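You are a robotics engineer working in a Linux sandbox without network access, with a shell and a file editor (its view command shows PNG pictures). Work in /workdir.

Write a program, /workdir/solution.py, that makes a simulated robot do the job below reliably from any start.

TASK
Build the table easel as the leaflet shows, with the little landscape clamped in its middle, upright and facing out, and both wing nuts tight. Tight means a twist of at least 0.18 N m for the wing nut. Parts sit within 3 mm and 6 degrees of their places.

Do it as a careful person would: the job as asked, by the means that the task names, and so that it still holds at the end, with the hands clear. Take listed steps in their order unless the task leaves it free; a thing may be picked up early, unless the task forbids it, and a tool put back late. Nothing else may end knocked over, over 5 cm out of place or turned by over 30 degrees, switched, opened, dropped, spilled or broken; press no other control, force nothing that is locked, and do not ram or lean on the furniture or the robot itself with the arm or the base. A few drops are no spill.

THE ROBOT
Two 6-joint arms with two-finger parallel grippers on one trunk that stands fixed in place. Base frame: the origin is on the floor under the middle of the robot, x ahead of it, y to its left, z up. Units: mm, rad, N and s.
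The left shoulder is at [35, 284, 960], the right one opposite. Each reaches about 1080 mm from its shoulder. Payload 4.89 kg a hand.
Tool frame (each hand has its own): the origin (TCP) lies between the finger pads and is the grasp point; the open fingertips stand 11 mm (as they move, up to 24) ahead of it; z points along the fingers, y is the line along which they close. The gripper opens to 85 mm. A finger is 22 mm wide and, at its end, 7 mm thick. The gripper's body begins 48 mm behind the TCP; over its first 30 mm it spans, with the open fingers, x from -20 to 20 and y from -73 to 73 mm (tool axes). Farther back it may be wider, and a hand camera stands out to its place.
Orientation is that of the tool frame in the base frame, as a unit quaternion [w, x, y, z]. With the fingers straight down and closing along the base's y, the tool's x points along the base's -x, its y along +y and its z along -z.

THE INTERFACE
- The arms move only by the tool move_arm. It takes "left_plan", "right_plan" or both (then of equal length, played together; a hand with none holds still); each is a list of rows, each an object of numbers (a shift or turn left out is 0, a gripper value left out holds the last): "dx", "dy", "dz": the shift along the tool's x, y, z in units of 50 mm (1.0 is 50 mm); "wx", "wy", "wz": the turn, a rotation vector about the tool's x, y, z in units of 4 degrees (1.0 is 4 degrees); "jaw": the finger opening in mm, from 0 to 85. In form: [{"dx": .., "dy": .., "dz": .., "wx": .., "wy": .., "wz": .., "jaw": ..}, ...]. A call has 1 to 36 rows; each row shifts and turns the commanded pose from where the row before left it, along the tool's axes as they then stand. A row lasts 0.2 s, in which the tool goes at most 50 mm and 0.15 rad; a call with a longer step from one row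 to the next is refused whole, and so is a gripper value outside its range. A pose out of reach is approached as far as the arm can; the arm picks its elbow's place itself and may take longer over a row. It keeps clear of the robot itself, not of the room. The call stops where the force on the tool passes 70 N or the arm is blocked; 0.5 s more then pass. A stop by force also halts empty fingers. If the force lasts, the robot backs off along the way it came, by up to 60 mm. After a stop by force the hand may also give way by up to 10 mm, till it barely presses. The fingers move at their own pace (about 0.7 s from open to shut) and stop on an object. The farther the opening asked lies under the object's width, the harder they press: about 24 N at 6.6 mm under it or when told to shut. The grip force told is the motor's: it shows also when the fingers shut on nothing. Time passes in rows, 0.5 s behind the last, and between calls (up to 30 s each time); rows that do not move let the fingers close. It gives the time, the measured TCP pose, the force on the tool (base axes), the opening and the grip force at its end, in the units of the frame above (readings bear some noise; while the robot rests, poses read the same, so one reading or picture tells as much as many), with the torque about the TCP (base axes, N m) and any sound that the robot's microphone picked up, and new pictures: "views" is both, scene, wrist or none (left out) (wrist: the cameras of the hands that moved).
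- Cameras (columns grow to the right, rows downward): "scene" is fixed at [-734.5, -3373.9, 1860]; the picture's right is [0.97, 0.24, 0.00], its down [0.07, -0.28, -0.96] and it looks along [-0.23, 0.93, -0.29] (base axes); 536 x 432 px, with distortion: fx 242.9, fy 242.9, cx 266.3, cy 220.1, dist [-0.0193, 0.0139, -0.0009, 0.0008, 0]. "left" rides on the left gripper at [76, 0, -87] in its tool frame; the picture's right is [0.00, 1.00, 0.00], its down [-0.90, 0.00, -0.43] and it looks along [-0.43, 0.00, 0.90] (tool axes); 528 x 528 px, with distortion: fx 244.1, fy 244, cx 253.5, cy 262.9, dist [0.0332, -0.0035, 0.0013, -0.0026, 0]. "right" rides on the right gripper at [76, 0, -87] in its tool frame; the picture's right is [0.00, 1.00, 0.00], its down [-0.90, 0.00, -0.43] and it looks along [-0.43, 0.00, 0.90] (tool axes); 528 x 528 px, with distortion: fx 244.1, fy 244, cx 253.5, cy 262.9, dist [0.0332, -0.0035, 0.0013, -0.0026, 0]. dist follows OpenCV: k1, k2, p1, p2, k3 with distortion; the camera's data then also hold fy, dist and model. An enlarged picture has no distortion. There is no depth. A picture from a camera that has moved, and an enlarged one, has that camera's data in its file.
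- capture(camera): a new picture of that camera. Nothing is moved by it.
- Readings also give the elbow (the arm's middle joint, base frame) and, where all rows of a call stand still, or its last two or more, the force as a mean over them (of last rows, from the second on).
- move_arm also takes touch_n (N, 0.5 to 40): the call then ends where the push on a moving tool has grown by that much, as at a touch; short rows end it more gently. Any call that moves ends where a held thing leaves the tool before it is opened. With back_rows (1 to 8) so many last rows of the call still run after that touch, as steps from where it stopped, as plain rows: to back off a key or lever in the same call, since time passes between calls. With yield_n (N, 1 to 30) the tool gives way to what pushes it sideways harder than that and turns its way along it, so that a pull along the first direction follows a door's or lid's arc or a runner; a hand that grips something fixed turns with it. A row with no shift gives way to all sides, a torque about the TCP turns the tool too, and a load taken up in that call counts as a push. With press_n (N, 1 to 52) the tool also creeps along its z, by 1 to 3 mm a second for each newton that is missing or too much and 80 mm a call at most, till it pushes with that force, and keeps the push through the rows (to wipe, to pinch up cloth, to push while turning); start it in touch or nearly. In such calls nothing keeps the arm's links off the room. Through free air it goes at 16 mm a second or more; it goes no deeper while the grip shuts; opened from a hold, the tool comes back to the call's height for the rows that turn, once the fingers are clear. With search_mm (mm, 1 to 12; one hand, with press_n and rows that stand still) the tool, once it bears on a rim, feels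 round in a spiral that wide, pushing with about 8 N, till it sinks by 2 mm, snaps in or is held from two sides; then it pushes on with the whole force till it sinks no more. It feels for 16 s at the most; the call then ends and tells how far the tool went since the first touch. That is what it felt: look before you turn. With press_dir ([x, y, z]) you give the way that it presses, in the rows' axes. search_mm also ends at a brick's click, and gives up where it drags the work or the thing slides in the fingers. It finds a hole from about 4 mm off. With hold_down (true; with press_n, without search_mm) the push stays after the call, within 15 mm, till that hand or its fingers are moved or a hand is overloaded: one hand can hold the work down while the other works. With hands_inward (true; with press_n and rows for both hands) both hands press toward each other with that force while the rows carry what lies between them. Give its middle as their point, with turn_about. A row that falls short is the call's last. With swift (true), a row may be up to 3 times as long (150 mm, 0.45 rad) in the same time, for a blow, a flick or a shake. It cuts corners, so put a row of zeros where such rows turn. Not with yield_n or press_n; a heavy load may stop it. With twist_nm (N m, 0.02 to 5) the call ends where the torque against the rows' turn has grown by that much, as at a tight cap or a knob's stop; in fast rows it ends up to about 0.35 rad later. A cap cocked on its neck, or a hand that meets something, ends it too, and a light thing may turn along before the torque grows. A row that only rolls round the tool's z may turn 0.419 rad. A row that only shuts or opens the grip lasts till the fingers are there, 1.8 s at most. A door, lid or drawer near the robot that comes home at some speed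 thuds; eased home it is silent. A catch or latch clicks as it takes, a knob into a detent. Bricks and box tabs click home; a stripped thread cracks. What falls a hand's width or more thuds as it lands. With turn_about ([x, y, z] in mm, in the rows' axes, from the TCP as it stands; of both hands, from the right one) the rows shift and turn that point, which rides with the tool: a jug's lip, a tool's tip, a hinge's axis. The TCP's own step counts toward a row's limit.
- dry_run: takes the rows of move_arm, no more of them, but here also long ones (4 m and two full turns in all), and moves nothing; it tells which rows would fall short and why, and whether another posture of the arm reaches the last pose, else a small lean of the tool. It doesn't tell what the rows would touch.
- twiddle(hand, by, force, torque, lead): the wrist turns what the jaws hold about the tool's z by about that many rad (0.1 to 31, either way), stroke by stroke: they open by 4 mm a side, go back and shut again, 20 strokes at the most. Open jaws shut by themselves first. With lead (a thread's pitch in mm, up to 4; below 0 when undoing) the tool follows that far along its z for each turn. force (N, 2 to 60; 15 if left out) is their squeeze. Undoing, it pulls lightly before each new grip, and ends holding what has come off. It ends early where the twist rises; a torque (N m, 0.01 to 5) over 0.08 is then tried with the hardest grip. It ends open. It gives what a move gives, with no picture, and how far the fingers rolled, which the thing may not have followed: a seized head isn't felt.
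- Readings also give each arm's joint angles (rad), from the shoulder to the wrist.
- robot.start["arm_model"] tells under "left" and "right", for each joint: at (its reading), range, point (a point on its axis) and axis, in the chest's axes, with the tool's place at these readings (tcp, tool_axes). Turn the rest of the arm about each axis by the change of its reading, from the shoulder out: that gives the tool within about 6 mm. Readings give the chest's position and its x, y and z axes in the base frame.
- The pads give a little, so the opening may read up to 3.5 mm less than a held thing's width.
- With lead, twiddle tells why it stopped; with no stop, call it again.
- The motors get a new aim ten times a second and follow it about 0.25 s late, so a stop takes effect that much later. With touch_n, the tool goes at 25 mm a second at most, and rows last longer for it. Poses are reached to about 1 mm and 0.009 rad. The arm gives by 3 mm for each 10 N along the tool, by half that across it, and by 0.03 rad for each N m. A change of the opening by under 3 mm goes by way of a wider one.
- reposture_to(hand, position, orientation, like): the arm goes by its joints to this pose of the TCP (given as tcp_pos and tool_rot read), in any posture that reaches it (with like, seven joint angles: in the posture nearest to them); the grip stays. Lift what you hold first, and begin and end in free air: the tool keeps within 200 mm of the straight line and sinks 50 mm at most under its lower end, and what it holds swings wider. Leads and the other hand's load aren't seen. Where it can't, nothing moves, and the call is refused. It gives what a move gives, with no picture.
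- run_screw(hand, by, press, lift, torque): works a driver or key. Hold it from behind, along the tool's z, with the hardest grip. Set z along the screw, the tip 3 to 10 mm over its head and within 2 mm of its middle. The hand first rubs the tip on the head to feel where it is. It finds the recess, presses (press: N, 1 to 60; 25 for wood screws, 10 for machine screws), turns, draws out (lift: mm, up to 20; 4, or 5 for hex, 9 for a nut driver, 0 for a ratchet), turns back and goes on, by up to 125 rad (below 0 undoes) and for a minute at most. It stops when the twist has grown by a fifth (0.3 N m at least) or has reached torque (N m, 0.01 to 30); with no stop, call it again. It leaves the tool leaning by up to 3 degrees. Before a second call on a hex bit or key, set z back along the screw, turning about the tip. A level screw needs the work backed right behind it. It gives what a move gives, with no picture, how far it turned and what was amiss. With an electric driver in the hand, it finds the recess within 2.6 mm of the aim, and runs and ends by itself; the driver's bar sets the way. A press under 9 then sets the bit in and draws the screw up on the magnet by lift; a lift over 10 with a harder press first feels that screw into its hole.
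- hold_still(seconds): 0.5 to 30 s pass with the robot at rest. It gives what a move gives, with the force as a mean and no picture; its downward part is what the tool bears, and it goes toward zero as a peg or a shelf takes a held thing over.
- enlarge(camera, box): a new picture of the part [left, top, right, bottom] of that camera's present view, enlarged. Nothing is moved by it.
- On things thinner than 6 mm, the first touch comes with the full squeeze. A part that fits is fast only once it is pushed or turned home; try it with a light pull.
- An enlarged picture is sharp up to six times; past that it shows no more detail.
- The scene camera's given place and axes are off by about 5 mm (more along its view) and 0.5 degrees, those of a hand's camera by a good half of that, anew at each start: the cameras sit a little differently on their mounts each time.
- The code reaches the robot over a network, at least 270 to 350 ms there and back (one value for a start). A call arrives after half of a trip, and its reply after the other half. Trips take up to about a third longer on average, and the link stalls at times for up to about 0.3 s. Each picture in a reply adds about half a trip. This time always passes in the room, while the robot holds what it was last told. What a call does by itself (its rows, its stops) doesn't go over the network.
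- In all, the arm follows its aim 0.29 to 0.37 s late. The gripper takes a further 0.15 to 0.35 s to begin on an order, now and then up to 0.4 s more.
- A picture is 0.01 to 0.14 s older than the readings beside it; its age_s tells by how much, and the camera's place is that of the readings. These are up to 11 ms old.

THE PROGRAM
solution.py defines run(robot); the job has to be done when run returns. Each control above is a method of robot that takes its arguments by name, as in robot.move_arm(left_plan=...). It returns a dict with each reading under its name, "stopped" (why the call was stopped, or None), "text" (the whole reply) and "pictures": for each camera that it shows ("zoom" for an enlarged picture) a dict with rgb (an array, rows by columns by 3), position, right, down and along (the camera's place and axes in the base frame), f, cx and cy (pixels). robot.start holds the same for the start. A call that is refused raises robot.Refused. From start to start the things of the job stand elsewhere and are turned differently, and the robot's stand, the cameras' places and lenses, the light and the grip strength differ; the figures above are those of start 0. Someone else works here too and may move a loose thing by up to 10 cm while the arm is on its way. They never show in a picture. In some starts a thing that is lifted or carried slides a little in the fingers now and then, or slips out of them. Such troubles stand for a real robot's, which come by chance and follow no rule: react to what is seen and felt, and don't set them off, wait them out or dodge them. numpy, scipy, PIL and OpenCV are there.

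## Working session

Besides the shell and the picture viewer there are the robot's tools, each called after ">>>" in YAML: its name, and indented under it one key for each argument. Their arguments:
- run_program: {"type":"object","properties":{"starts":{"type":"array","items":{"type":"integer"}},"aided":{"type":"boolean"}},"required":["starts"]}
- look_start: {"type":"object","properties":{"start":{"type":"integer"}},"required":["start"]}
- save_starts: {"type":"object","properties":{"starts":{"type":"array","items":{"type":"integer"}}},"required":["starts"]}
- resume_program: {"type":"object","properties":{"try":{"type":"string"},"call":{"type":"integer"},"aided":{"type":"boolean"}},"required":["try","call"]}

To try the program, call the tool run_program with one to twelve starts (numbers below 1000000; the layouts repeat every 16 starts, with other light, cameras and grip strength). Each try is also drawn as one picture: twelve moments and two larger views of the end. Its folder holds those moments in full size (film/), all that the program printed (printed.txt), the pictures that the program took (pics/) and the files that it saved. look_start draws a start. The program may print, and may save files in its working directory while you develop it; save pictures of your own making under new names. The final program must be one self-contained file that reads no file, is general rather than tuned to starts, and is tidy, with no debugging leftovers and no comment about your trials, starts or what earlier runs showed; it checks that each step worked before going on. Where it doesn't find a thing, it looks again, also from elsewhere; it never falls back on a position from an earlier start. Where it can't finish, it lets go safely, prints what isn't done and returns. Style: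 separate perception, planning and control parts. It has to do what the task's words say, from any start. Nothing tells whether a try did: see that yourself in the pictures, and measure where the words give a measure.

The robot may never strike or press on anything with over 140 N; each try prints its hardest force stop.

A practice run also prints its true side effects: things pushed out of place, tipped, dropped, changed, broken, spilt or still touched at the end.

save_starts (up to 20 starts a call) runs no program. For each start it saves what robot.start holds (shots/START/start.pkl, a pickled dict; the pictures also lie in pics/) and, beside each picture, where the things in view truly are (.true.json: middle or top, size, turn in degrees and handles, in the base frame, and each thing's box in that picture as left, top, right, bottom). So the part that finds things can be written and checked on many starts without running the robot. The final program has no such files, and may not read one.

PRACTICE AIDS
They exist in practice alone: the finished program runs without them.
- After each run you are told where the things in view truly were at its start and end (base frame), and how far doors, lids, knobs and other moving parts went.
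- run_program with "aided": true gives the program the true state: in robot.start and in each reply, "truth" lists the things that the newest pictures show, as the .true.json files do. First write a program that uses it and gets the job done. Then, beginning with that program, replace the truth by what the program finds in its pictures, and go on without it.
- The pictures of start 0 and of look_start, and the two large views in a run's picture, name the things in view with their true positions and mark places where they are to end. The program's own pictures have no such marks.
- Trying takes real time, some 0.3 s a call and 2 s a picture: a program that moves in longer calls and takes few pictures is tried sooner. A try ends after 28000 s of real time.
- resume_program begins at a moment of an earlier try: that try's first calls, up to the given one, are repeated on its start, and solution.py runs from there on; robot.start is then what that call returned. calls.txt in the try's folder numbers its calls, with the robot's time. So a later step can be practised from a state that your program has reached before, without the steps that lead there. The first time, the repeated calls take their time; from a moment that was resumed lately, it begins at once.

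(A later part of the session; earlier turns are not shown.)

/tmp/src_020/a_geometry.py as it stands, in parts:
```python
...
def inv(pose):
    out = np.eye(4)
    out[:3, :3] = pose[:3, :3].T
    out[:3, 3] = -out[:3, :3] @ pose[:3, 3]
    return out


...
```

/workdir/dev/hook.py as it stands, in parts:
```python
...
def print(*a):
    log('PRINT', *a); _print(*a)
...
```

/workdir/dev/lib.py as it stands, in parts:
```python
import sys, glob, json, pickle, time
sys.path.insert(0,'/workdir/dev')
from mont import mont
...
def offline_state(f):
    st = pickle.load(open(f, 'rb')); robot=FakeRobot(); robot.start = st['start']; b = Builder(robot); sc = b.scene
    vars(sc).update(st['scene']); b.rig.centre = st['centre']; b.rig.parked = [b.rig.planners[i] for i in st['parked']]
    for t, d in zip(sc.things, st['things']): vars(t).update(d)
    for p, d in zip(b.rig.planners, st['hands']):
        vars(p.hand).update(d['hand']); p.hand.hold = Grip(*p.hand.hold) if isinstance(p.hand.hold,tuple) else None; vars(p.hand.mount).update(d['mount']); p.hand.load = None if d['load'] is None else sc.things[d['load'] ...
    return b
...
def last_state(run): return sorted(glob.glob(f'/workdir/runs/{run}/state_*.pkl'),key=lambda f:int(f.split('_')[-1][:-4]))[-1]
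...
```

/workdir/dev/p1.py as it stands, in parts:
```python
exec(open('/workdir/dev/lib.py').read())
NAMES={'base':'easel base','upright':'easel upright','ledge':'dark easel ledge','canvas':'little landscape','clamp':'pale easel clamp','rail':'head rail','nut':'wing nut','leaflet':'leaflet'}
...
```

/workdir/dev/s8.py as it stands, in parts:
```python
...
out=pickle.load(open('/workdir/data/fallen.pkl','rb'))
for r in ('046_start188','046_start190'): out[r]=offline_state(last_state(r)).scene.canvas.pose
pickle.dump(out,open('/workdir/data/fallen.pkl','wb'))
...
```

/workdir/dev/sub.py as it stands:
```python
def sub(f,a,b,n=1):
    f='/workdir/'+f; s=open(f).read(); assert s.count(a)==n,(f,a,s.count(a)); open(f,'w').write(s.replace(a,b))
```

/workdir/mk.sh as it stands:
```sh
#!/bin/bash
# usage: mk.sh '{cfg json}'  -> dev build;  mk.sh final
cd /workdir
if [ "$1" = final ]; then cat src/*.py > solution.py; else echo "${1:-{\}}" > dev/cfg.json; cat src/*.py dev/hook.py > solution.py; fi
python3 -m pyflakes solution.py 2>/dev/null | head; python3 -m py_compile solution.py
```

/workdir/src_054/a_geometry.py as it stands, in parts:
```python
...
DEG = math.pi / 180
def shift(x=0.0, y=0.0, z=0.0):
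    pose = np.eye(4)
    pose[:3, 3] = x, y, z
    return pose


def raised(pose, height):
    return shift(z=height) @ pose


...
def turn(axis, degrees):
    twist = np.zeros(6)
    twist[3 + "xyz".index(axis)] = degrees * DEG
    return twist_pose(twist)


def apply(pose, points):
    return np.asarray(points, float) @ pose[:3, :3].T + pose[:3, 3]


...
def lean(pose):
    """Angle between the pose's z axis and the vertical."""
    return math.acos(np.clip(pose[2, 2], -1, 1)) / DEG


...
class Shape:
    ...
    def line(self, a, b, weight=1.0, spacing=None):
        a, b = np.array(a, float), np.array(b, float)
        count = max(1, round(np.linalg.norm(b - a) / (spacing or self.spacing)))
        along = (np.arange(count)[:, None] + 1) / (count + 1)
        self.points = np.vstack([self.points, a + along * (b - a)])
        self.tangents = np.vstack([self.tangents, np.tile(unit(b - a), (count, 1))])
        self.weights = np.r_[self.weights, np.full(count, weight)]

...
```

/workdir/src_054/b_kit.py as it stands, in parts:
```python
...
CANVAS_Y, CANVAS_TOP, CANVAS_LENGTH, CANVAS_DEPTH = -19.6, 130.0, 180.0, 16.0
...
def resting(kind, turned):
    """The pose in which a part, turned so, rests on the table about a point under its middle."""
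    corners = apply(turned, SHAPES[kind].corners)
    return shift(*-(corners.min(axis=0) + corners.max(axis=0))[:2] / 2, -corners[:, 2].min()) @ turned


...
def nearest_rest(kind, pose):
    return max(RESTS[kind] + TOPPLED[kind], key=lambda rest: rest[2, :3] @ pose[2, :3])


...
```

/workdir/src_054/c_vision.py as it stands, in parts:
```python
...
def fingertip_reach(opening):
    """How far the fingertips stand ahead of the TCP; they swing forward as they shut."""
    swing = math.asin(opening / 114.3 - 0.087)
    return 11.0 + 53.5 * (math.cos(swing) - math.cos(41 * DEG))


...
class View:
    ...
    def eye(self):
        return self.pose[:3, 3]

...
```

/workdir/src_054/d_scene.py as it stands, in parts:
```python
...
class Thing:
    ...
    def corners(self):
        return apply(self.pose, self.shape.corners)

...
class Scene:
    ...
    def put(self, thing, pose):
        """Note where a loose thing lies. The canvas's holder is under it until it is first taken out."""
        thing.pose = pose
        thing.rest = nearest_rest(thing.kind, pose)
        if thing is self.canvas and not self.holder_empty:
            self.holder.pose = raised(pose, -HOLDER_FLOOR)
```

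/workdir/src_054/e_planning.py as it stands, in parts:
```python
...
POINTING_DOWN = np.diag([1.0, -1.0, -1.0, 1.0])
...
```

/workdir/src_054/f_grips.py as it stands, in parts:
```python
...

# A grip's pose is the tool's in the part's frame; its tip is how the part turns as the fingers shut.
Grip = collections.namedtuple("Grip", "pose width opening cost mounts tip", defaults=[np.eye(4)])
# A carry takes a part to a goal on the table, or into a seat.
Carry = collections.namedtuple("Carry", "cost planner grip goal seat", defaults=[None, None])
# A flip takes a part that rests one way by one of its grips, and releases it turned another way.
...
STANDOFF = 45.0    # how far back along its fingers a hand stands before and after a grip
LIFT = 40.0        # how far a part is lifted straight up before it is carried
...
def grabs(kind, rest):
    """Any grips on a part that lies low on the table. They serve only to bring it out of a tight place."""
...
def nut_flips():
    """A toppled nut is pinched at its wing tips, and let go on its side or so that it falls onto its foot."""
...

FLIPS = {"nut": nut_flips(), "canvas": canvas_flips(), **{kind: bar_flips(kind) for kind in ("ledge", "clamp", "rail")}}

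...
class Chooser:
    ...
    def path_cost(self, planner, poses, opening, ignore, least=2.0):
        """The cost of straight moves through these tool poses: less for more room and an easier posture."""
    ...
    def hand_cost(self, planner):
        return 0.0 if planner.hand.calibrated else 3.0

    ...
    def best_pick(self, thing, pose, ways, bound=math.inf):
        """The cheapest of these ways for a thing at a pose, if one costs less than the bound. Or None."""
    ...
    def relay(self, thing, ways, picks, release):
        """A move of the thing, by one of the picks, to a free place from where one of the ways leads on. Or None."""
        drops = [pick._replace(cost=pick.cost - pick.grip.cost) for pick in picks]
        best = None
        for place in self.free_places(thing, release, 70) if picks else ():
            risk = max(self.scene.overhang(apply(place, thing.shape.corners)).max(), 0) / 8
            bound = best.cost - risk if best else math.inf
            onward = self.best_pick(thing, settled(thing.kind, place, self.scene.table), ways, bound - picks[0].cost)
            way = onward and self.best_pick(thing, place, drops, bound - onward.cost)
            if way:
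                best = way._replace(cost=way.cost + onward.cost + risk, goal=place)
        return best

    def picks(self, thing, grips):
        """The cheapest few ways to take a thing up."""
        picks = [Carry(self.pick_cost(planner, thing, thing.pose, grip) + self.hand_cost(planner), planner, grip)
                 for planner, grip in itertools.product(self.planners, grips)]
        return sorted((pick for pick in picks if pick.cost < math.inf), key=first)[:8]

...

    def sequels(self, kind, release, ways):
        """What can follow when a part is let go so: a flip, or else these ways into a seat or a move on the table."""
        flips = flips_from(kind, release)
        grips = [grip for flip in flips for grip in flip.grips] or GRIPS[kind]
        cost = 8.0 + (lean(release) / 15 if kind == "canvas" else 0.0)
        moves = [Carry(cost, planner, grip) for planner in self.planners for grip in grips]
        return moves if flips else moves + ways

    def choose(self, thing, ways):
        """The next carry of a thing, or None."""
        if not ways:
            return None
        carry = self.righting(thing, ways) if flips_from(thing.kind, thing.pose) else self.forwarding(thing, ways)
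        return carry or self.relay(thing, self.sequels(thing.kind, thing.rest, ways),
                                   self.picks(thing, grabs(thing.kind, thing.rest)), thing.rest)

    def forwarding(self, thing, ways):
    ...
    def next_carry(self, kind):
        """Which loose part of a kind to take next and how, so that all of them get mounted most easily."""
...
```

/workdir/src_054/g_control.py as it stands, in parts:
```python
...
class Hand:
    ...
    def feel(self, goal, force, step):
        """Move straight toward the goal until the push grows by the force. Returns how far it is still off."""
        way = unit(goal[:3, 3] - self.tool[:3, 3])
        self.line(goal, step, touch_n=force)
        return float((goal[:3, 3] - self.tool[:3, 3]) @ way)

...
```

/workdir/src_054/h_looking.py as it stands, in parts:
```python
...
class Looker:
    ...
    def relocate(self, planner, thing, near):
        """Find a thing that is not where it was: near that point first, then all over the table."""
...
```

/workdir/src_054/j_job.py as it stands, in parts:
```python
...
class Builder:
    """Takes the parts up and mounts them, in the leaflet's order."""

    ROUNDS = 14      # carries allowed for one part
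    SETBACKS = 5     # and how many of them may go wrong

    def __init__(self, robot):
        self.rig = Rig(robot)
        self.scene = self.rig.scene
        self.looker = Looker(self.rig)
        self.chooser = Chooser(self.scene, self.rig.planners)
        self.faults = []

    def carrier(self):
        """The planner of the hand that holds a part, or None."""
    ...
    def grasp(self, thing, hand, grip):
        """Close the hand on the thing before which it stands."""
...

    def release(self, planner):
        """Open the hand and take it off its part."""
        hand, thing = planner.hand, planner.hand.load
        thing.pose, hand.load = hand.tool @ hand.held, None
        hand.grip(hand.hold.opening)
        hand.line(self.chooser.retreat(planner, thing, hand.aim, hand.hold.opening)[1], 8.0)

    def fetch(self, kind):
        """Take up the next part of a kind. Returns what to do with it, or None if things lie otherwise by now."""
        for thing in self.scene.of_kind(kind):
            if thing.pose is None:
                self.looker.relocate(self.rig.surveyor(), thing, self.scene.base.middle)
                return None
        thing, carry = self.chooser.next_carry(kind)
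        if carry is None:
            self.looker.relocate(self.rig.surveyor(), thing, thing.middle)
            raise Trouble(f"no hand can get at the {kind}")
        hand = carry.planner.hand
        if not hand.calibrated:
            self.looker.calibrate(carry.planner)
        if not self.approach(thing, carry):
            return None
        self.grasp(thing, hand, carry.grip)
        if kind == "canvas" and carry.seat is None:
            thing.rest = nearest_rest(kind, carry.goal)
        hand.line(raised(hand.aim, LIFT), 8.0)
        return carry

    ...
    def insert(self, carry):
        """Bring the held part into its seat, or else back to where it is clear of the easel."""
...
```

```bash
cd /workdir; export OMP_NUM_THREADS=1; cat > /tmp/ed.py <<'E'
import sys; sys.path.insert(0,'/workdir/dev')
from sub import sub
sub('src/f_grips.py','''# A grip's pose is the tool's in the part's frame; its tip is how the part turns as the fingers shut.
Grip = collections.namedtuple("Grip", "pose width opening cost mounts tip", defaults=[np.eye(4)])
''','''# A grip's pose is the tool's in the part's frame; its tip is how the part turns as the fingers shut.
# A grip with an arc does not lift the part, but levers it up through these tool poses.
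Grip = collections.namedtuple("Grip", "pose width opening cost mounts tip arc", defaults=[np.eye(4), ()])
''')
sub('src/f_grips.py','''FLIPS = {"nut": nut_flips(),''','''def levers(rest):
    """Ways to stand a canvas that lies flat on the table on its far edge, as (grip, its motion in its own frame).

    One finger bears on its face and the other on its near edge. The hand turns with it, till the edge alone will do.
    """
    span, low, angles, ways = 76.0, 3.0, np.arange(0, 91, 5), []
    for yaw, flip, tilt in itertools.product(range(0, 360, 90), (0, 180), (0, -15, 15, -30, 30)):
        length = CANVAS_LENGTH if yaw % 180 else CANVAS_TOP
        hinge = inv(rest) @ turn("z", yaw) @ shift(y=length / 2)
        pinch = (turn("x", math.asin((CANVAS_DEPTH - low) / span) / DEG)
                 @ shift(0, span / 2, 10 * abs(math.sin(tilt * DEG))) @ turn("z", flip) @ POINTING_DOWN
                 @ turn("y", tilt) @ shift(z=-fingertip_reach(span)))
        arc = [hinge @ shift(y=min(angle / 4, 5)) @ turn("x", -angle) @ shift(0, -length, low)
               @ turn("x", max(angle - 68, 0)) @ pinch for angle in angles]
        grip = Grip(arc[0], span, span + 6, length / 10 + abs(tilt) / 4, False, arc=arc)
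        ways.append((grip, hinge @ shift(y=5) @ turn("x", -90) @ inv(hinge)))
    return ways


FLIPS = {"nut": nut_flips(),''')
sub('src/f_grips.py','''        return carry or self.relay(thing, self.sequels(thing.kind, thing.rest, ways),
                                   self.picks(thing, grabs(thing.kind, thing.rest)), thing.rest)
''','''        return (carry or self.levering(thing, ways)
                or self.relay(thing, self.sequels(thing.kind, thing.rest, ways),
                              self.picks(thing, grabs(thing.kind, thing.rest)), thing.rest))
''')
sub('src/f_grips.py','''    def sequels(self, kind, release, ways):''','''    def levering(self, thing, ways):
        """The cheapest way to lever up a canvas that lies flat on the table, so that it can be taken. Or None."""
        scene, carries = self.scene, []
        if thing is not scene.canvas or thing.corners[:, 2].max() > scene.table + CANVAS_DEPTH + 5:
            return None
        for planner, (grip, motion) in itertools.product(self.planners, levers(thing.rest)):
            goal, tools = thing.pose @ motion, [thing.pose @ pose for pose in grip.arc]
            overhang = scene.overhang(apply(goal, thing.shape.corners).mean(axis=0))
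            path = [tools[0] @ shift(z=-STANDOFF)] + tools + [raised(tools[-1], LIFT)]
            cost = self.path_cost(planner, path, grip.opening, [thing]) + grip.cost + self.hand_cost(planner)
            if cost < math.inf and overhang < max(scene.overhang(thing.middle), 60):
                onward = self.best_pick(thing, goal, self.sequels(thing.kind, nearest_rest(thing.kind, goal), ways))
                if onward:
                    carries.append(Carry(cost + onward.cost / 2 + max(overhang, 0) / 8, planner, grip, goal))
        return min(carries, key=first, default=None)

    def sequels(self, kind, release, ways):''')
sub('src/j_job.py','''    def release(self, planner):''','''    def lever(self, thing, carry):
        """Stand the canvas, before which the hand stands, on its far edge. The hand bears down on it all the way."""
        planner, hand, grip = carry.planner, carry.planner.hand, carry.grip
        tools = [thing.pose @ pose for pose in grip.arc]
        hand.line(raised(tools[0], 6), 10.0)
        depth = 13 - hand.feel(raised(tools[0], -6), 3.0, 1.0)
        hand.line(raised(tools[0], -depth), 2.0)
        hand.grip(grip.width - 12)
        for tool in tools[1:]:
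            if not hand.line(raised(tool, -depth), 9.0):
                hand.line(raised(tool, -depth), 9.0)
            if hand.force[2] < 2.5:
                break
            depth += np.clip((self.BEARING - hand.force[2]) / 8, -2.0, 1.0)
        hand.line(raised(hand.aim, 12), 2.0)
        hand.grip(grip.opening)
        hand.line(raised(hand.aim, LIFT - 12), 8.0)
        self.looker.relocate(planner, thing, thing.middle)

    def release(self, planner):''')
sub('src/j_job.py','''        self.grasp(thing, hand, carry.grip)
        if kind == "canvas" and''','''        if carry.grip.arc:
            return self.lever(thing, carry)
        self.grasp(thing, hand, carry.grip)
        if kind == "canvas" and''')
sub('src/j_job.py','''    SETBACKS = 5     # and how many of them may go wrong
''','''    SETBACKS = 5     # and how many of them may go wrong
    BEARING = 18.0   # N with which a hand holds down what it levers up
''')
E
python3 /tmp/ed.py; cat > dev/u1.py <<'E'
exec(open('/workdir/dev/lib.py').read())
for run,c,yaw in (('053_start233',(447,78),-121),('046_start190',(285,-548),-51),('043_start137',(371,-15),-122)):
  for sg in (90,-90):
    b=offline_state(last_state(run)); sc=b.scene
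    pose=shift(*c,sc.table)@turn('z',yaw)@resting('canvas',turn('x',sg)); sc.put(sc.canvas,pose)
    for p in b.rig.planners: p.hand.load=None
    t=time.time(); th,c2=b.chooser.next_carry('canvas')
    print(run,'overhang',sc.overhang(th.middle).round(),'t %.1f'%(time.time()-t),c2 and (c2.cost,c2.planner.hand.side,c2.grip.cost,apply(c2.goal,(0,0,65)),lean(c2.goal)))
E
python3 dev/u1.py
```

```text
053_start233 overhang -24.0 t 4.3 (np.float64(26.11735859042775), 'right', 20.5, array([513.82,  37.85, 784.49]), 0.0)
053_start233 overhang -24.0 t 3.9 (np.float64(31.007023065594048), 'left', 18.0, array([500.11, 166.19, 809.39]), 90.00000000000001)
046_start190 overhang -109.0 t 2.4 None
046_start190 overhang -109.0 t 2.4 None
043_start137 overhang 53.0 t 4.1 (np.float64(15.904038905354344), 'right', 13.0, array([437.11, -56.31, 785.58]), 8.537736462515939e-07)
043_start137 overhang 53.0 t 4.4 (np.float64(25.67766992724799), 'right', 13.0, array([437.11, -56.31, 785.38]), 179.99999914622634)
```

```bash
cd /workdir; ./mk.sh '{"state":"/workdir/runs/053_start233/state_180.pkl","until":"canvas"}'; tail -3 runs/053_start233/calls.txt
```

```text
178 532.7 s move_arm
179 533.0 s capture
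180 539.3 s move_arm
```

>>> resume_program:
  try: "053_start233"
  call: 180
  aided: true

```text
start 233: the program ran to its end; ended at 1499 s after 330 calls; force stops 0; side effects: none; picture: runs/055_start233/film.png
truly, at the start (base frame, mm): easel base middle [682.0, 34.0, 741.0], turned 31.0 degrees; easel upright middle [520.0, 90.0, 727.0], turned -42.0 degrees; easel upright middle [493.0, 146.0, 727.0], turned -44.0 degrees; dark easel ledge middle [545.0, -105.0, 735.0], turned -42.0 degrees; little landscape middle [934.0, -92.0, 791.0], turned -40.0 degrees; pale easel clamp middle [860.0, -176.0, 732.0], turned 126.0 degrees; head rail middle [780.0, -218.0, 727.0], turned -47.0 degrees; wing nut middle [719.0, -320.0, 729.0], turned -54.0 degrees; wing nut middle [652.0, -208.0, 729.0], turned 111.0 degrees; brass thumb nut middle [829.0, -349.0, 735.0], turned -45.0 degrees; brass thumb nut middle [866.0, -387.0, 735.0], turned -45.0 degrees; fittings board middle [885.0, -406.0, 728.0], turned -45.0 degrees; fibre washer middle [903.0, -424.0, 739.0], turned -45.0 degrees; orange oil study middle [965.0, -348.0, 776.0], turned -45.0 degrees; green oil study middle [990.0, -322.0, 776.0], turned -45.0 degrees; fibre washer middle [938.0, -459.0, 739.0], turned -45.0 degrees
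truly, at the end (base frame, mm): easel base middle [683.0, 32.0, 741.0], turned 31.0 degrees; easel upright middle [730.0, 61.0, 859.0], turned 31.0 degrees; easel upright middle [636.0, 4.0, 859.0], turned 31.0 degrees; dark easel ledge middle [679.0, 40.0, 797.0], turned -149.0 degrees; little landscape middle [449.0, 94.0, 728.0], turned -122.0 degrees; pale easel clamp middle [860.0, -176.0, 732.0], turned 126.0 degrees; head rail middle [780.0, -218.0, 727.0], turned -47.0 degrees; wing nut middle [719.0, -320.0, 729.0], turned -54.0 degrees; wing nut middle [652.0, -208.0, 729.0], turned 111.0 degrees
the canvas could not be mounted
Not done: 1 x canvas not mounted
calls 510 cpu 256 real 578
```

```bash
cd /workdir; grep -v EXTRA runs/055_start233/log.txt | cut -c1-190 | head -60; grep -A14 "> lever" runs/055_start233/log.txt | grep -c gap;  grep "next_carry" runs/055_start233/log.txt
```

```text
STATE 180
> mount canvas
< next_carry cpu 4 canvas left cost 30.7 slant 10 open 82.0 lean 90 RELAY [444.4 200.8 809. ] lean 90
  #181 t549 move_arm {'left_plan': 20}  tcp [ 567.6  227.8 1133.4] F [0.4 0.  0.9] T [ 0. -2.  2.] gap 85.2  
  #184 t554 move_arm {'left_plan': 13}  tcp [ 690.1   30.3 1047.5] F [ 0.5 -0.8  0.1] T [ 0.  3. -6.] gap 85.2  
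  #187 t560 move_arm {'left_plan': 23}  tcp [ 679.1   38.4 1046.9] F [-0.7  0.   0.1] T [0. 2. 1.] gap 85.2  
  #190 t566 move_arm {'left_plan': 20}  tcp [504.  -69.3 953.2] F [ 0.3  1.  -0.4] T [-2. -1.  3.] gap 85.2  
  #193 t576 move_arm {'left_plan': 36}  tcp [ 796.7   95.3 1052.9] F [-0.9 -0.2 -0.3] T [-6.  1.  1.] gap 85.2  
  #194 t577 move_arm {'left_plan': 2}  tcp [ 796.5   99.  1002.2] F [-0.2 -0.4 -1.4] T [1. 2. 1.] gap 85.2  
< calibrate cpu 2 
> approach canvas
  #197 t586 move_arm {'left_plan': 30}  tcp [412.9  28.  787.2] F [-0.4 -0.3 -0.9] T [ 2.  1. -1.] gap 85.2  
  #198 t588 move_arm {'left_plan': 1} [82.0] tcp [412.9  28.  787.3] F [0.6 0.5 0.1] T [ 1. -2.  1.] gap 82.3  
    fit canvas moved [ 0.   0.5 -0.7  0.  -0.1 -0. ] agree 0.94 vs truth [-1.2  0.9  0.2] yaw -0.5 tilt 89.7/90
> lever canvas
  #200 t590 move_arm {'left_plan': 4}  tcp [416.6  31.  750. ] F [0.9 0.  0. ] T [1. 1. 2.] gap 82.3  
  #201 t594 move_arm {'left_plan': 13, 'touch_n': 3.0}  tcp [418.2  30.4 740.1] F [-0.1  0.3  1.7] T [ 6. -3. -1.] gap 82.3  
  #202 t595 move_arm {'left_plan': 3}  tcp [418.3  30.4 739. ] F [-0.7 -0.7 13.5] T [15.  0.  2.] gap 84.3  
  #203 t597 move_arm {'left_plan': 1} [64.0] tcp [418.4  29.8 743.1] F [-3.1 -1.  23.4] T [ 73. -40.  -5.] gap 73.1  
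  #204 t600 move_arm {'left_plan': 2}  tcp [419.7  33.6 749.1] F [-0.5  0.5  9. ] T [ 57. -22.   3.] gap 67.4  
  #205 t601 move_arm {'left_plan': 2}  tcp [421.6  39.  754.7] F [ 0.9  0.  -0.1] T [0. 2. 1.] gap 64.0 stopped in row 2 (left hand): the held thing left the tool; the commanded pose is now 
  #206 t602 move_arm {'left_plan': 1}  tcp [421.7  38.9 757.1] F [-1.1  0.4  0.4] T [-3. -5.  0.] gap 64.0  
  #207 t604 move_arm {'left_plan': 7}  tcp [421.   39.6 768.7] F [ 0.8 -0.2  0.8] T [ 0.  1. -1.] gap 64.0  
  #208 t606 move_arm {'left_plan': 1} [82.0] tcp [421.1  39.6 768.6] F [ 0.1  0.4 -0.4] T [ 3.  0. -3.] gap 82.2  
  #209 t608 move_arm {'left_plan': 4}  tcp [421.7  39.9 798.2] F [-0.7  0.1  0.4] T [ 0. -2.  0.] gap 82.2  
> relocate canvas
  #210 t610 move_arm {'left_plan': 7}  tcp [460.6  71.9 964.2] F [-0.7 -0.1 -0.2] T [-3. -1.  1.] gap 82.2  
  #212 t615 move_arm {'left_plan': 14}  tcp [330.4  13.5 908.6] F [-0.5  0.1  0. ] T [ 3. -2. -2.] gap 82.2  
    fit canvas moved [-0.7 -0.3  0.   0.3 -0.5 -0.5] agree 0.08 vs truth [221.6 -36.6 134.2] yaw -27.6 tilt 0.5/90
< suspects cpu 8 [(0.71, array([393.8, 121. , 728.4]), 90), (0.38, array([497.7, 130.2, 711.9]), 15), (0.22, array([489. , 102.5, 739.4]), 0)]
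  #214 t624 move_arm {'left_plan': 3}  tcp [333.2  21.4 918.1] F [ 0.1  0.1 -0.3] T [-3. -2. -1.] gap 82.2  
  #216 t629 move_arm {'left_plan': 13}  tcp [448.5   7.2 945.8] F [0.4 0.3 1.4] T [1. 2. 0.] gap 82.2  
< suspects cpu 5 [(0.69, array([394.6, 121.3, 727.8]), 90), (0.49, array([277.6,  -5.8, 738.7]), 6), (0.42, array([327.3,  21.3, 809.1]), 90)]
  #218 t637 move_arm {'left_plan': 4}  tcp [448.   10.6 905.5] F [ 0.5  0.1 -0.7] T [-3. -4.  0.] gap 82.2  
< turn_canvas cpu 0 False
< next_carry cpu 4 canvas left cost 28.7 slant 10 open 82.0 lean 90 RELAY [448.3 209.  809.9] lean 90
> approach canvas
  #220 t647 move_arm {'left_plan': 23}  tcp [417.4  34.  788.5] F [-1.   0.1  0.6] T [-3.  1. -1.] gap 82.2  
    fit canvas moved [ 0.2  0.1 -0.3 -0.  -0.1 -0. ] agree 0.79 vs truth [-1.3  0.5  0.1] yaw 0.3 tilt 89.8/90
> lever canvas
  #222 t649 move_arm {'left_plan': 4}  tcp [420.4  39.8 749.2] F [ 0.2 -0.2  0.7] T [ 1.  1. -1.] gap 82.2  
  #223 t652 move_arm {'left_plan': 12, 'touch_n': 3.0}  tcp [420.5  40.9 740.3] F [0.1 0.1 0.4] T [ 4. -4. -3.] gap 82.2 stopped in row 12 (left hand): TOUCH 
  #224 t654 move_arm {'left_plan': 4}  tcp [420.5  40.6 738.9] F [-3.1  1.5 14.9] T [23. -6.  2.] gap 84.7  
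  #225 t656 move_arm {'left_plan': 1} [64.0] tcp [420.5  38.6 743.1] F [-7.2 -1.4 26.7] T [ 61.  -9. -21.] gap 73.1  
  #226 t657 move_arm {'left_plan': 2}  tcp [423.7  43.5 748.3] F [-0.8 -4.6  7.1] T [ 58. -26.  -1.] gap 68.0  
  #227 t659 move_arm {'left_plan': 2}  tcp [423.6  46.5 752.5] F [-1.3 -1.4  1.9] T [9. 1. 9.] gap 63.5 stopped in row 2 (left hand): the held thing left the tool; the commanded pose is now 
  #228 t660 move_arm {'left_plan': 1}  tcp [425.2  48.3 757.6] F [-0.3  0.3  0. ] T [ 1.  3. -2.] gap 64.6  
  #229 t663 move_arm {'left_plan': 7}  tcp [425.   48.2 769.3] F [ 0.2  0.1 -0.2] T [-3. -1.  3.] gap 64.6  
  #230 t664 move_arm {'left_plan': 1} [82.0] tcp [425.   48.2 769.2] F [-0.3  0.3  0.4] T [ 0. -1. -4.] gap 82.7  
  #231 t666 move_arm {'left_plan': 4}  tcp [425.8  47.2 797.6] F [-0.3  0.1  0.1] T [-3.  1.  0.] gap 82.7  
> relocate canvas
  #232 t669 move_arm {'left_plan': 7}  tcp [464.4  79.2 963.6] F [ 0.2 -0.1  0.2] T [2. 0. 2.] gap 82.7  
  #234 t673 move_arm {'left_plan': 13}  tcp [334.5  22.1 909.2] F [-0.1 -0.7  0. ] T [-3.  1.  4.] gap 82.7  
    fit canvas moved [-1.1 -0.8  0.   0.5 -0.7 -0.5] agree 0.07 vs truth [216.9 -44.6 134.2] yaw -27.6 tilt 0.9/90
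< suspects cpu 8 [(0.71, array([399.4, 130.4, 727.3]), 89), (0.4, array([400.8, 125.5, 728.7]), 61), (0.36, array([420.9, 145.4, 719.4]), 0)]
  #236 t683 move_arm {'left_plan': 3}  tcp [339.   31.  918.5] F [1.3 0.  0.2] T [0. 0. 0.] gap 82.7  
  #238 t687 move_arm {'left_plan': 13}  tcp [453.6  16.7 944.9] F [-0.8 -0.6 -0.8] T [ 2.  2. -1.] gap 82.7  
< suspects cpu 5 [(0.69, array([400.3, 130.3, 727.8]), 90), (0.46, array([334.3,  30.2, 809. ]), 90), (0.31, array([473.3, 338.2, 820.7]), 148)]
  #240 t695 move_arm {'left_plan': 4}  tcp [453.8  21.1 904.9] F [ 0.5 -0.3 -0.1] T [ 1.  1. -2.] gap 82.7  
< turn_canvas cpu 0 False
156
< next_carry cpu 4 canvas left cost 30.7 slant 10 open 82.0 lean 90 RELAY [444.4 200.8 809. ] lean 90
< next_carry cpu 4 canvas left cost 28.7 slant 10 open 82.0 lean 90 RELAY [448.3 209.  809.9] lean 90
< next_carry cpu 4 canvas right cost 28.7 slant 10 open 82.0 lean 90 RELAY [346.   42.6 809.7] lean 90
< next_carry cpu 4 canvas left cost 28.9 slant 10 open 82.0 lean 90 RELAY [448.4 206.9 810.3] lean 90
< next_carry cpu 3 canvas right cost 26.2 slant 10 open 82.0 lean 90 RELAY [355.1  58.6 809.4] lean 90
< next_carry cpu 4 canvas right cost 27.5 slant 10 open 82.0 lean 90 RELAY [351.2  48.6 809.6] lean 90
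< next_carry cpu 3 canvas right cost 29.1 slant 10 open 82.0 lean 91 RELAY [345.2  38.9 809. ] lean 91
< next_carry cpu 4 canvas left cost 29.9 slant 10 open 82.0 lean 90 RELAY [445.  206.4 809.7] lean 90
< next_carry cpu 4 canvas right cost 29.4 slant 10 open 82.0 lean 90 RELAY [342.   40.7 809.3] lean 90
< next_carry cpu 4 canvas left cost 28.6 slant 10 open 82.0 lean 90 RELAY [445.1 205.  810.1] lean 90
< next_carry cpu 4 canvas right cost 29.7 slant 10 open 82.0 lean 90 RELAY [341.   39.6 809.5] lean 90
< next_carry cpu 4 canvas left cost 28.5 slant 10 open 82.0 lean 90 RELAY [444.2 204.8 810.2] lean 90
< next_carry cpu 4 canvas left cost 29.7 slant 10 open 82.0 lean 90 RELAY [447.8 214.7 809.8] lean 90
< next_carry cpu 4 canvas right cost 28.4 slant 10 open 82.0 lean 90 RELAY [344.1  49.9 809.2] lean 90
```

```bash
cd /workdir; export OMP_NUM_THREADS=1; cat > /tmp/ed.py <<'E'
import sys; sys.path.insert(0,'/workdir/dev')
from sub import sub
sub('src/f_grips.py','''    for yaw, flip, tilt in itertools.product(range(0, 360, 90), (0, 180), (0, -15, 15, -30, 30)):
        length = CANVAS_LENGTH if yaw % 180 else CANVAS_TOP
        hinge = inv(rest) @ turn("z", yaw) @ shift(y=length / 2)
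''','''    for yaw, flip, tilt, offset in itertools.product((0, 180), (0, 180), (0, -15, 15, -30, 30), (0, -25, 25)):
        hinge = inv(rest) @ turn("z", yaw) @ shift(y=CANVAS_TOP / 2)
''')
sub('src/f_grips.py','''        arc = [hinge @ shift(y=min(angle / 4, 5)) @ turn("x", -angle) @ shift(0, -length, low)
''','''        arc = [hinge @ shift(y=min(angle / 2, 10)) @ turn("x", -angle) @ shift(offset, -CANVAS_TOP, low)
''')
sub('src/f_grips.py','''length / 10 + abs(tilt) / 4, False, arc=arc)
        ways.append((grip, hinge @ shift(y=5) @''','''abs(tilt) / 4 + abs(offset) / 8, False, arc=arc)
        ways.append((grip, hinge @ shift(y=10) @''')
sub('src/j_job.py','''        hand.grip(grip.width - 12)''','''        hand.grip(grip.width - 14)''')
sub('src/j_job.py','ROUNDS = 14 ','ROUNDS = 3 ')
E
python3 /tmp/ed.py; ./mk.sh '{"state":"/workdir/runs/053_start233/state_180.pkl","until":"canvas"}'; sed -i 's/ROUNDS = 3 /ROUNDS = 14 /' src/j_job.py
cat > dev/u2.py <<'E'
exec(open('/workdir/dev/lib.py').read())
b=offline_state('/workdir/runs/053_start233/state_180.pkl'); sc=b.scene; print(sc.canvas.pose)
t=time.time(); th,c2=b.chooser.next_carry('canvas')
print('t %.1f'%(time.time()-t),c2 and (c2.cost,c2.planner.hand.side,c2.grip.cost,apply(c2.goal,(0,0,65)),lean(c2.goal)))
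E
python3 dev/u2.py
```

```text
[[  0.52  -0.     0.85 391.04]
 [  0.85   0.01  -0.52 112.47]
 [ -0.     1.     0.01 727.34]
 [  0.     0.     0.     1.  ]]
t 4.2 (np.float64(18.874079105337884), 'right', 6.875, array([517.11,  35.81, 785.07]), 179.63145325656112)
```

>>> resume_program:
  try: "053_start233"
  call: 180
  aided: true

```text
start 233: the program ran to its end; ended at 780 s after 96 calls; force stops 0; side effects: none; picture: runs/056_start233/film.png
truly, at the start (base frame, mm): easel base middle [682.0, 34.0, 741.0], turned 31.0 degrees; easel upright middle [520.0, 90.0, 727.0], turned -42.0 degrees; easel upright middle [493.0, 146.0, 727.0], turned -44.0 degrees; dark easel ledge middle [545.0, -105.0, 735.0], turned -42.0 degrees; little landscape middle [934.0, -92.0, 791.0], turned -40.0 degrees; pale easel clamp middle [860.0, -176.0, 732.0], turned 126.0 degrees; head rail middle [780.0, -218.0, 727.0], turned -47.0 degrees; wing nut middle [719.0, -320.0, 729.0], turned -54.0 degrees; wing nut middle [652.0, -208.0, 729.0], turned 111.0 degrees; brass thumb nut middle [829.0, -349.0, 735.0], turned -45.0 degrees; brass thumb nut middle [866.0, -387.0, 735.0], turned -45.0 degrees; fittings board middle [885.0, -406.0, 728.0], turned -45.0 degrees; fibre washer middle [903.0, -424.0, 739.0], turned -45.0 degrees; orange oil study middle [965.0, -348.0, 776.0], turned -45.0 degrees; green oil study middle [990.0, -322.0, 776.0], turned -45.0 degrees; fibre washer middle [938.0, -459.0, 739.0], turned -45.0 degrees
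truly, at the end (base frame, mm): easel base middle [695.0, 28.0, 741.0], turned 35.0 degrees; easel upright middle [740.0, 60.0, 859.0], turned 35.0 degrees; easel upright middle [650.0, -4.0, 859.0], turned 35.0 degrees; dark easel ledge middle [691.0, 35.0, 797.0], turned -145.0 degrees; little landscape middle [484.0, 56.0, 728.0], turned -112.0 degrees; pale easel clamp middle [860.0, -176.0, 732.0], turned 126.0 degrees; head rail middle [780.0, -218.0, 727.0], turned -47.0 degrees; wing nut middle [719.0, -320.0, 729.0], turned -54.0 degrees; wing nut middle [652.0, -208.0, 729.0], turned 111.0 degrees
the canvas could not be mounted
Not done: 1 x canvas not mounted
calls 276 cpu 62 real 153
```

```bash
cd /workdir; grep -A28 "> lever" runs/056_start233/log.txt | grep -v EXTRA | cut -c1-170 | head -60;  grep "next_carry" runs/056_start233/log.txt
```

```text
> lever canvas
  #184 t555 move_arm {'right_plan': 4}  tcp [406.4  68.3 751.5] F [-0.9 -0.7  0.1] T [1. 0. 2.] gap 83.0  
  #185 t559 move_arm {'right_plan': 13, 'touch_n': 3.0}  tcp [405.7  69.2 742.3] F [ 0.1 -0.5  0.4] T [-2. -1.  2.] gap 83.0 stopped in row 13 (right hand): TOUCH 
  #186 t560 move_arm {'right_plan': 4}  tcp [405.5  69.5 741. ] F [-2.2 -1.5 12.9] T [-16.  -2.  -4.] gap 84.7  
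  #187 t562 move_arm {'right_plan': 1} [62.0] tcp [403.7  70.9 745.5] F [-6.6  0.8 21.3] T [-51. -53.  -1.] gap 71.1  
  #188 t564 move_arm {'right_plan': 2}  tcp [409.8  68.8 750.8] F [-5.3  1.8 14.6] T [ -78. -103.  -15.] gap 69.4  
  #189 t566 move_arm {'right_plan': 2}  tcp [414.6  65.2 758.4] F [-3.1  2.6 15.9] T [ -72. -109.   -3.] gap 68.3  
  #190 t567 move_arm {'right_plan': 2}  tcp [417.1  62.4 757.4] F [-0.9  0.5  2.5] T [-2.  0. -2.] gap 62.4 stopped in row 2 (right hand): the held thing left the tool; t
  #191 t568 move_arm {'right_plan': 1}  tcp [419.1  60.9 759.3] F [-0.1 -0.3  0.4] T [-4. -1. -3.] gap 62.4  
  #192 t570 move_arm {'right_plan': 6}  tcp [419.1  60.7 769.8] F [-0.1 -0.5  0.3] T [-1.  2.  1.] gap 62.4  
  #193 t572 move_arm {'right_plan': 1} [82.0] tcp [419.2  60.7 769.9] F [-0.2  0.8  0. ] T [ 3. -2. -5.] gap 82.4  
  #194 t574 move_arm {'right_plan': 4}  tcp [419.9  59.7 797.8] F [ 0.  -0.4  0. ] T [ 2. -1.  0.] gap 82.4  
> relocate canvas
  #195 t576 move_arm {'right_plan': 7}  tcp [408.7   7.6 937.9] F [ 0.1  0.6 -0.1] T [ 1.  0. -3.] gap 82.4  
  #197 t580 move_arm {'right_plan': 13}  tcp [312.9  74.6 912.3] F [-0.6 -0.1  0.4] T [ 1. -2. -1.] gap 82.4  
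    fit canvas moved [-1.  -0.7  0.1  0.5 -0.6 -0.5] agree 0.43 vs truth [214.6 -23.3 133.4] yaw -28.7 tilt 0.7/90
< suspects cpu 9 [(0.73, array([401.5, 106.5, 726.6]), 89), (0.35, array([301.6, 104.8, 745.1]), 10), (0.18, array([359.2,  -1.5, 714.8]), 11)]
  #199 t591 move_arm {'right_plan': 3}  tcp [324.1  69.9 919.5] F [-0.6  0.1 -0.1] T [ 0. -1. -3.] gap 82.4  
  #201 t595 move_arm {'right_plan': 13}  tcp [420.7   1.6 946.1] F [ 0.7  0.  -0.7] T [2. 1. 1.] gap 82.4  
< suspects cpu 6 [(0.7, array([401.4, 107. , 727.6]), 90), (0.47, array([326.6, 222.7, 801.9]), 138), (0.36, array([374.8,  31.8, 723. ]), 16)]
  #203 t604 move_arm {'right_plan': 4}  tcp [422.7   8.9 908.3] F [0.8 0.3 0.3] T [ 0. -1. -1.] gap 82.4  
< turn_canvas cpu 0 False
< next_carry cpu 4 canvas right cost 20.1 slant 18 open 82.0 lean 90 RELAY [527.7  30.6 849.8] lean 180
> approach canvas
  #205 t611 move_arm {'right_plan': 6}  tcp [404.2  59.8 788.4] F [ 0.2 -0.1  0. ] T [3. 1. 0.] gap 82.4  
--
> lever canvas
  #207 t613 move_arm {'right_plan': 4}  tcp [415.   63.9 750.8] F [0.2 0.  0.3] T [-1.  1.  3.] gap 82.4  
  #208 t617 move_arm {'right_plan': 12, 'touch_n': 3.0}  tcp [417.   64.3 742.4] F [ 0.1  0.1 -0.4] T [-2. -3.  2.] gap 82.4 stopped in row 12 (right hand): TOUCH 
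  #209 t618 move_arm {'right_plan': 4}  tcp [416.7  64.9 741.2] F [-0.6 -0.6 13.5] T [-15.  -1.  -3.] gap 84.4  
  #210 t620 move_arm {'right_plan': 1} [62.0] tcp [414.7  65.4 745.6] F [-8.2 -2.  24.3] T [-55. -37.  10.] gap 71.5  
  #211 t622 move_arm {'right_plan': 2}  tcp [420.   63.8 750.3] F [-6.4  0.9 14.4] T [ -79. -106.  -30.] gap 70.5  
  #212 t623 move_arm {'right_plan': 2}  tcp [425.1  60.3 759.1] F [-6.7  3.9 14.5] T [ -72. -102.  -11.] gap 69.0  
  #213 t624 move_arm {'right_plan': 2}  tcp [430.7  56.4 766.3] F [-6.7  4.  17.3] T [ -74. -108.   -8.] gap 68.8  
  #214 t626 move_arm {'right_plan': 2}  tcp [435.6  53.7 774.3] F [-9.3  3.6 20.6] T [-80. -98. -16.] gap 68.8  
  #215 t627 move_arm {'right_plan': 1}  tcp [442.8  49.6 781.1] F [-3.1  1.2 18.4] T [ -80. -106.   -1.] gap 68.3  
  #216 t629 move_arm {'right_plan': 1}  tcp [447.6  46.8 787.8] F [-6.4  2.4 20.2] T [-72. -96.   3.] gap 68.3  
  #217 t630 move_arm {'right_plan': 1}  tcp [452.5  43.3 794. ] F [-3.2  4.7 20.8] T [-60. -85.  -7.] gap 68.0  
  #218 t631 move_arm {'right_plan': 1}  tcp [458.2  39.7 799.9] F [-6.5  1.  21.9] T [-65. -77.  -1.] gap 68.0  
  #219 t632 move_arm {'right_plan': 1}  tcp [464.8  35.3 805.1] F [-4.8  2.3 23.2] T [-65. -68. -14.] gap 68.0  
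  #220 t634 move_arm {'right_plan': 1}  tcp [470.9  31.5 809.4] F [-4.4 -2.5 21.1] T [-40. -78.  29.] gap 67.7  
  #221 t635 move_arm {'right_plan': 1}  tcp [478.2  27.3 813. ] F [-6.9 -1.5 26. ] T [-30. -59.  27.] gap 68.4  
  #222 t636 move_arm {'right_plan': 1}  tcp [484.7  24.8 816.5] F [-6.8  6.5 25.2] T [ 0. -4.  7.] gap 68.1  
  #223 t637 move_arm {'right_plan': 1}  tcp [492.5  20.  819.1] F [-4.7  4.3 26. ] T [-4. -6. 14.] gap 68.1  
  #224 t639 move_arm {'right_plan': 2}  tcp [499.3  15.4 822. ] F [-6.4  4.3 24.1] T [13. 39. -1.] gap 65.4  
  #225 t641 move_arm {'right_plan': 2}  tcp [503.8  12.5 825.3] F [-2.7  1.2  6.7] T [12. 15. -2.] gap 62.4 stopped in row 2 (right hand): the held thing left the tool; t
  #226 t642 move_arm {'right_plan': 2}  tcp [510.    7.6 816.1] F [ 0.4 -0.1  0.4] T [ 1.  0. -1.] gap 62.0  
  #227 t644 move_arm {'right_plan': 7}  tcp [509.7   7.8 828. ] F [-0.3 -0.4  0.6] T [2. 2. 2.] gap 62.0  
  #228 t646 move_arm {'right_plan': 1} [82.0] tcp [509.7   7.8 828. ] F [-0.5  0.3 -0.1] T [-3. -2.  1.] gap 81.9  
  #229 t648 move_arm {'right_plan': 4}  tcp [510.1   7.3 856.8] F [0.  0.3 0. ] T [0. 0. 0.] gap 81.9  
> relocate canvas
  #230 t652 move_arm {'right_plan': 16}  tcp [558.3 -95.1 975.3] F [ 0.5  0.1 -0.1] T [-2. -1. -2.] gap 81.9  
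  #232 t655 move_arm {'right_plan': 9}  tcp [459.8  91.8 964.2] F [ 0.2 -0.4  1.1] T [2. 2. 2.] gap 81.9  
    fit canvas moved [ 0.7  0.4  0.2 -0.2  0.4  0.3] agree 0.08 vs truth [201.3 -19.2 133.5] yaw -29.9 tilt 0.4/90
--
> lever canvas
  #246 t713 move_arm {'right_plan': 4}  tcp [426.1  52.3 752. ] F [-0.5  0.  -0.5] T [-3.  2.  0.] gap 81.9  
  #247 t717 move_arm {'right_plan': 12, 'touch_n': 3.0}  tcp [425.2  51.8 744.7] F [ 0.2 -1.  -0.3] T [-5. -6. -3.] gap 81.9 stopped in row 11 (right hand): TOUCH 
  #248 t718 move_arm {'right_plan': 4}  tcp [426.   51.7 742.9] F [-0.2 -0.2 15.7] T [-16. -16. -18.] gap 84.4  
  #249 t720 move_arm {'right_plan': 1} [62.0] tcp [423.5  51.3 746.7] F [-7.9 -3.4 24.9] T [-62. -66.   4.] gap 71.6  
< next_carry cpu 4 canvas right cost 18.9 slant 18 open 82.0 lean 90 RELAY [516.9  36.2 850.1] lean 180
< next_carry cpu 4 canvas right cost 20.1 slant 18 open 82.0 lean 90 RELAY [527.7  30.6 849.8] lean 180
< next_carry cpu 4 canvas right cost 24.6 slant 32 open 82.0 lean 90 RELAY [541.6  24.2 849.1] lean 179
```

```bash
cd /workdir; grep -A32 "#249" runs/056_start233/log.txt | grep -v EXTRA | cut -c1-170
```

```text
  #249 t720 move_arm {'right_plan': 1} [62.0] tcp [423.5  51.3 746.7] F [-7.9 -3.4 24.9] T [-62. -66.   4.] gap 71.6  
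  #250 t721 move_arm {'right_plan': 2}  tcp [428.7  50.1 752.2] F [-7.5  1.2 16.8] T [ -74. -121.  -23.] gap 70.9  
  #251 t723 move_arm {'right_plan': 2}  tcp [435.5  46.7 760.1] F [-5.1  1.8 16. ] T [ -71. -116.   -4.] gap 70.5  
  #252 t724 move_arm {'right_plan': 2}  tcp [440.3  44.  768.4] F [-9.1  3.5 18.6] T [ -62. -112.   -9.] gap 69.9  
  #253 t725 move_arm {'right_plan': 2}  tcp [446.8  39.8 775.6] F [-6.3  2.1 20.2] T [ -71. -120.   -3.] gap 69.2  
  #254 t726 move_arm {'right_plan': 1}  tcp [451.2  37.1 782.9] F [-5.9  0.3 19.7] T [ -78. -114.   -9.] gap 69.2  
  #255 t728 move_arm {'right_plan': 1}  tcp [456.4  34.1 789.8] F [-9.4  0.6 23.2] T [-73. -99. -10.] gap 69.2  
  #256 t729 move_arm {'right_plan': 2}  tcp [462.5  31.2 796.2] F [-8.4  0.3 25.1] T [-70. -97.  -2.] gap 69.2  
  #257 t730 move_arm {'right_plan': 2}  tcp [468.7  27.1 802.2] F [-6.9  1.5 22.5] T [-54. -68.  -7.] gap 69.2  
  #258 t732 move_arm {'right_plan': 1}  tcp [475.2  23.8 807.2] F [-5.3  0.8 24.1] T [-46. -66.   5.] gap 68.8  
  #259 t733 move_arm {'right_plan': 2}  tcp [482.6  19.8 811.7] F [-7.1  0.7 26.6] T [-44. -58.   0.] gap 68.8  
  #260 t735 move_arm {'right_plan': 2}  tcp [489.   18.4 814.9] F [-6.6  6.  22.2] T [ -8. -12.  -3.] gap 67.3  
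  #261 t737 move_arm {'right_plan': 1}  tcp [496.2  11.9 810. ] F [ 0.2 -0.4  0.5] T [-1. -3. -1.] gap 61.7 stopped in row 1 (right hand): the held thing left the tool; t
  #262 t738 move_arm {'right_plan': 1}  tcp [496.8  12.4 810.9] F [ 0.4 -0.6  0.3] T [-1.  5.  0.] gap 61.7  
  #263 t740 move_arm {'right_plan': 6}  tcp [496.4  12.  822.8] F [-0.9 -0.2  0.6] T [ 3.  1. -3.] gap 61.7  
  #264 t742 move_arm {'right_plan': 1} [82.0] tcp [496.5  12.  822.8] F [-0.1 -0.5  0.8] T [ 0. -3.  0.] gap 82.8  
  #265 t743 move_arm {'right_plan': 4}  tcp [497.4  12.4 851.6] F [-0.1 -0.7 -0.5] T [-2.  1.  0.] gap 82.8  
> relocate canvas
  #266 t748 move_arm {'right_plan': 16}  tcp [538.1 -47.7 911. ] F [ 0.6 -0.2  0. ] T [-4.  1.  0.] gap 82.8  
  #268 t752 move_arm {'right_plan': 13}  tcp [432.8  -3.7 940. ] F [ 0.9 -0.1 -0.2] T [-1.  4. -1.] gap 82.8  
    fit canvas moved [ 0.1  0.3  0.  -0.   0.   0.2] agree 0.05 vs truth [188.   -7.5 133.3] yaw -37.0 tilt 0.0/90
< suspects cpu 8 [(0.73, array([423.9,  78.8, 727.8]), 90), (0.22, array([363.7,  39.2, 732. ]), 4), (0.2, array([429.3,  83.3, 721. ]), 56)]
  #270 t762 move_arm {'right_plan': 3}  tcp [447.8 -15.9 948.2] F [-0.1  0.4  0.4] T [-1. -2. -2.] gap 82.8  
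  #272 t766 move_arm {'right_plan': 13}  tcp [350.2  51.9 918.8] F [-0.4  0.   0.3] T [ 2. -4.  2.] gap 82.8  
< suspects cpu 5 [(0.74, array([423.2,  79.9, 727.2]), 90), (0.4, array([335.1, 114.8, 721. ]), 11), (0.21, array([586.1, -74.5, 806.8]), 89)]
  #274 t774 move_arm {'right_plan': 4}  tcp [304.2  52.  932.9] F [-0.3  0.3  0.2] T [1. 3. 0.] gap 82.8  
< turn_canvas cpu 0 False
PRINT the canvas could not be mounted
> put_away
> put_away
```

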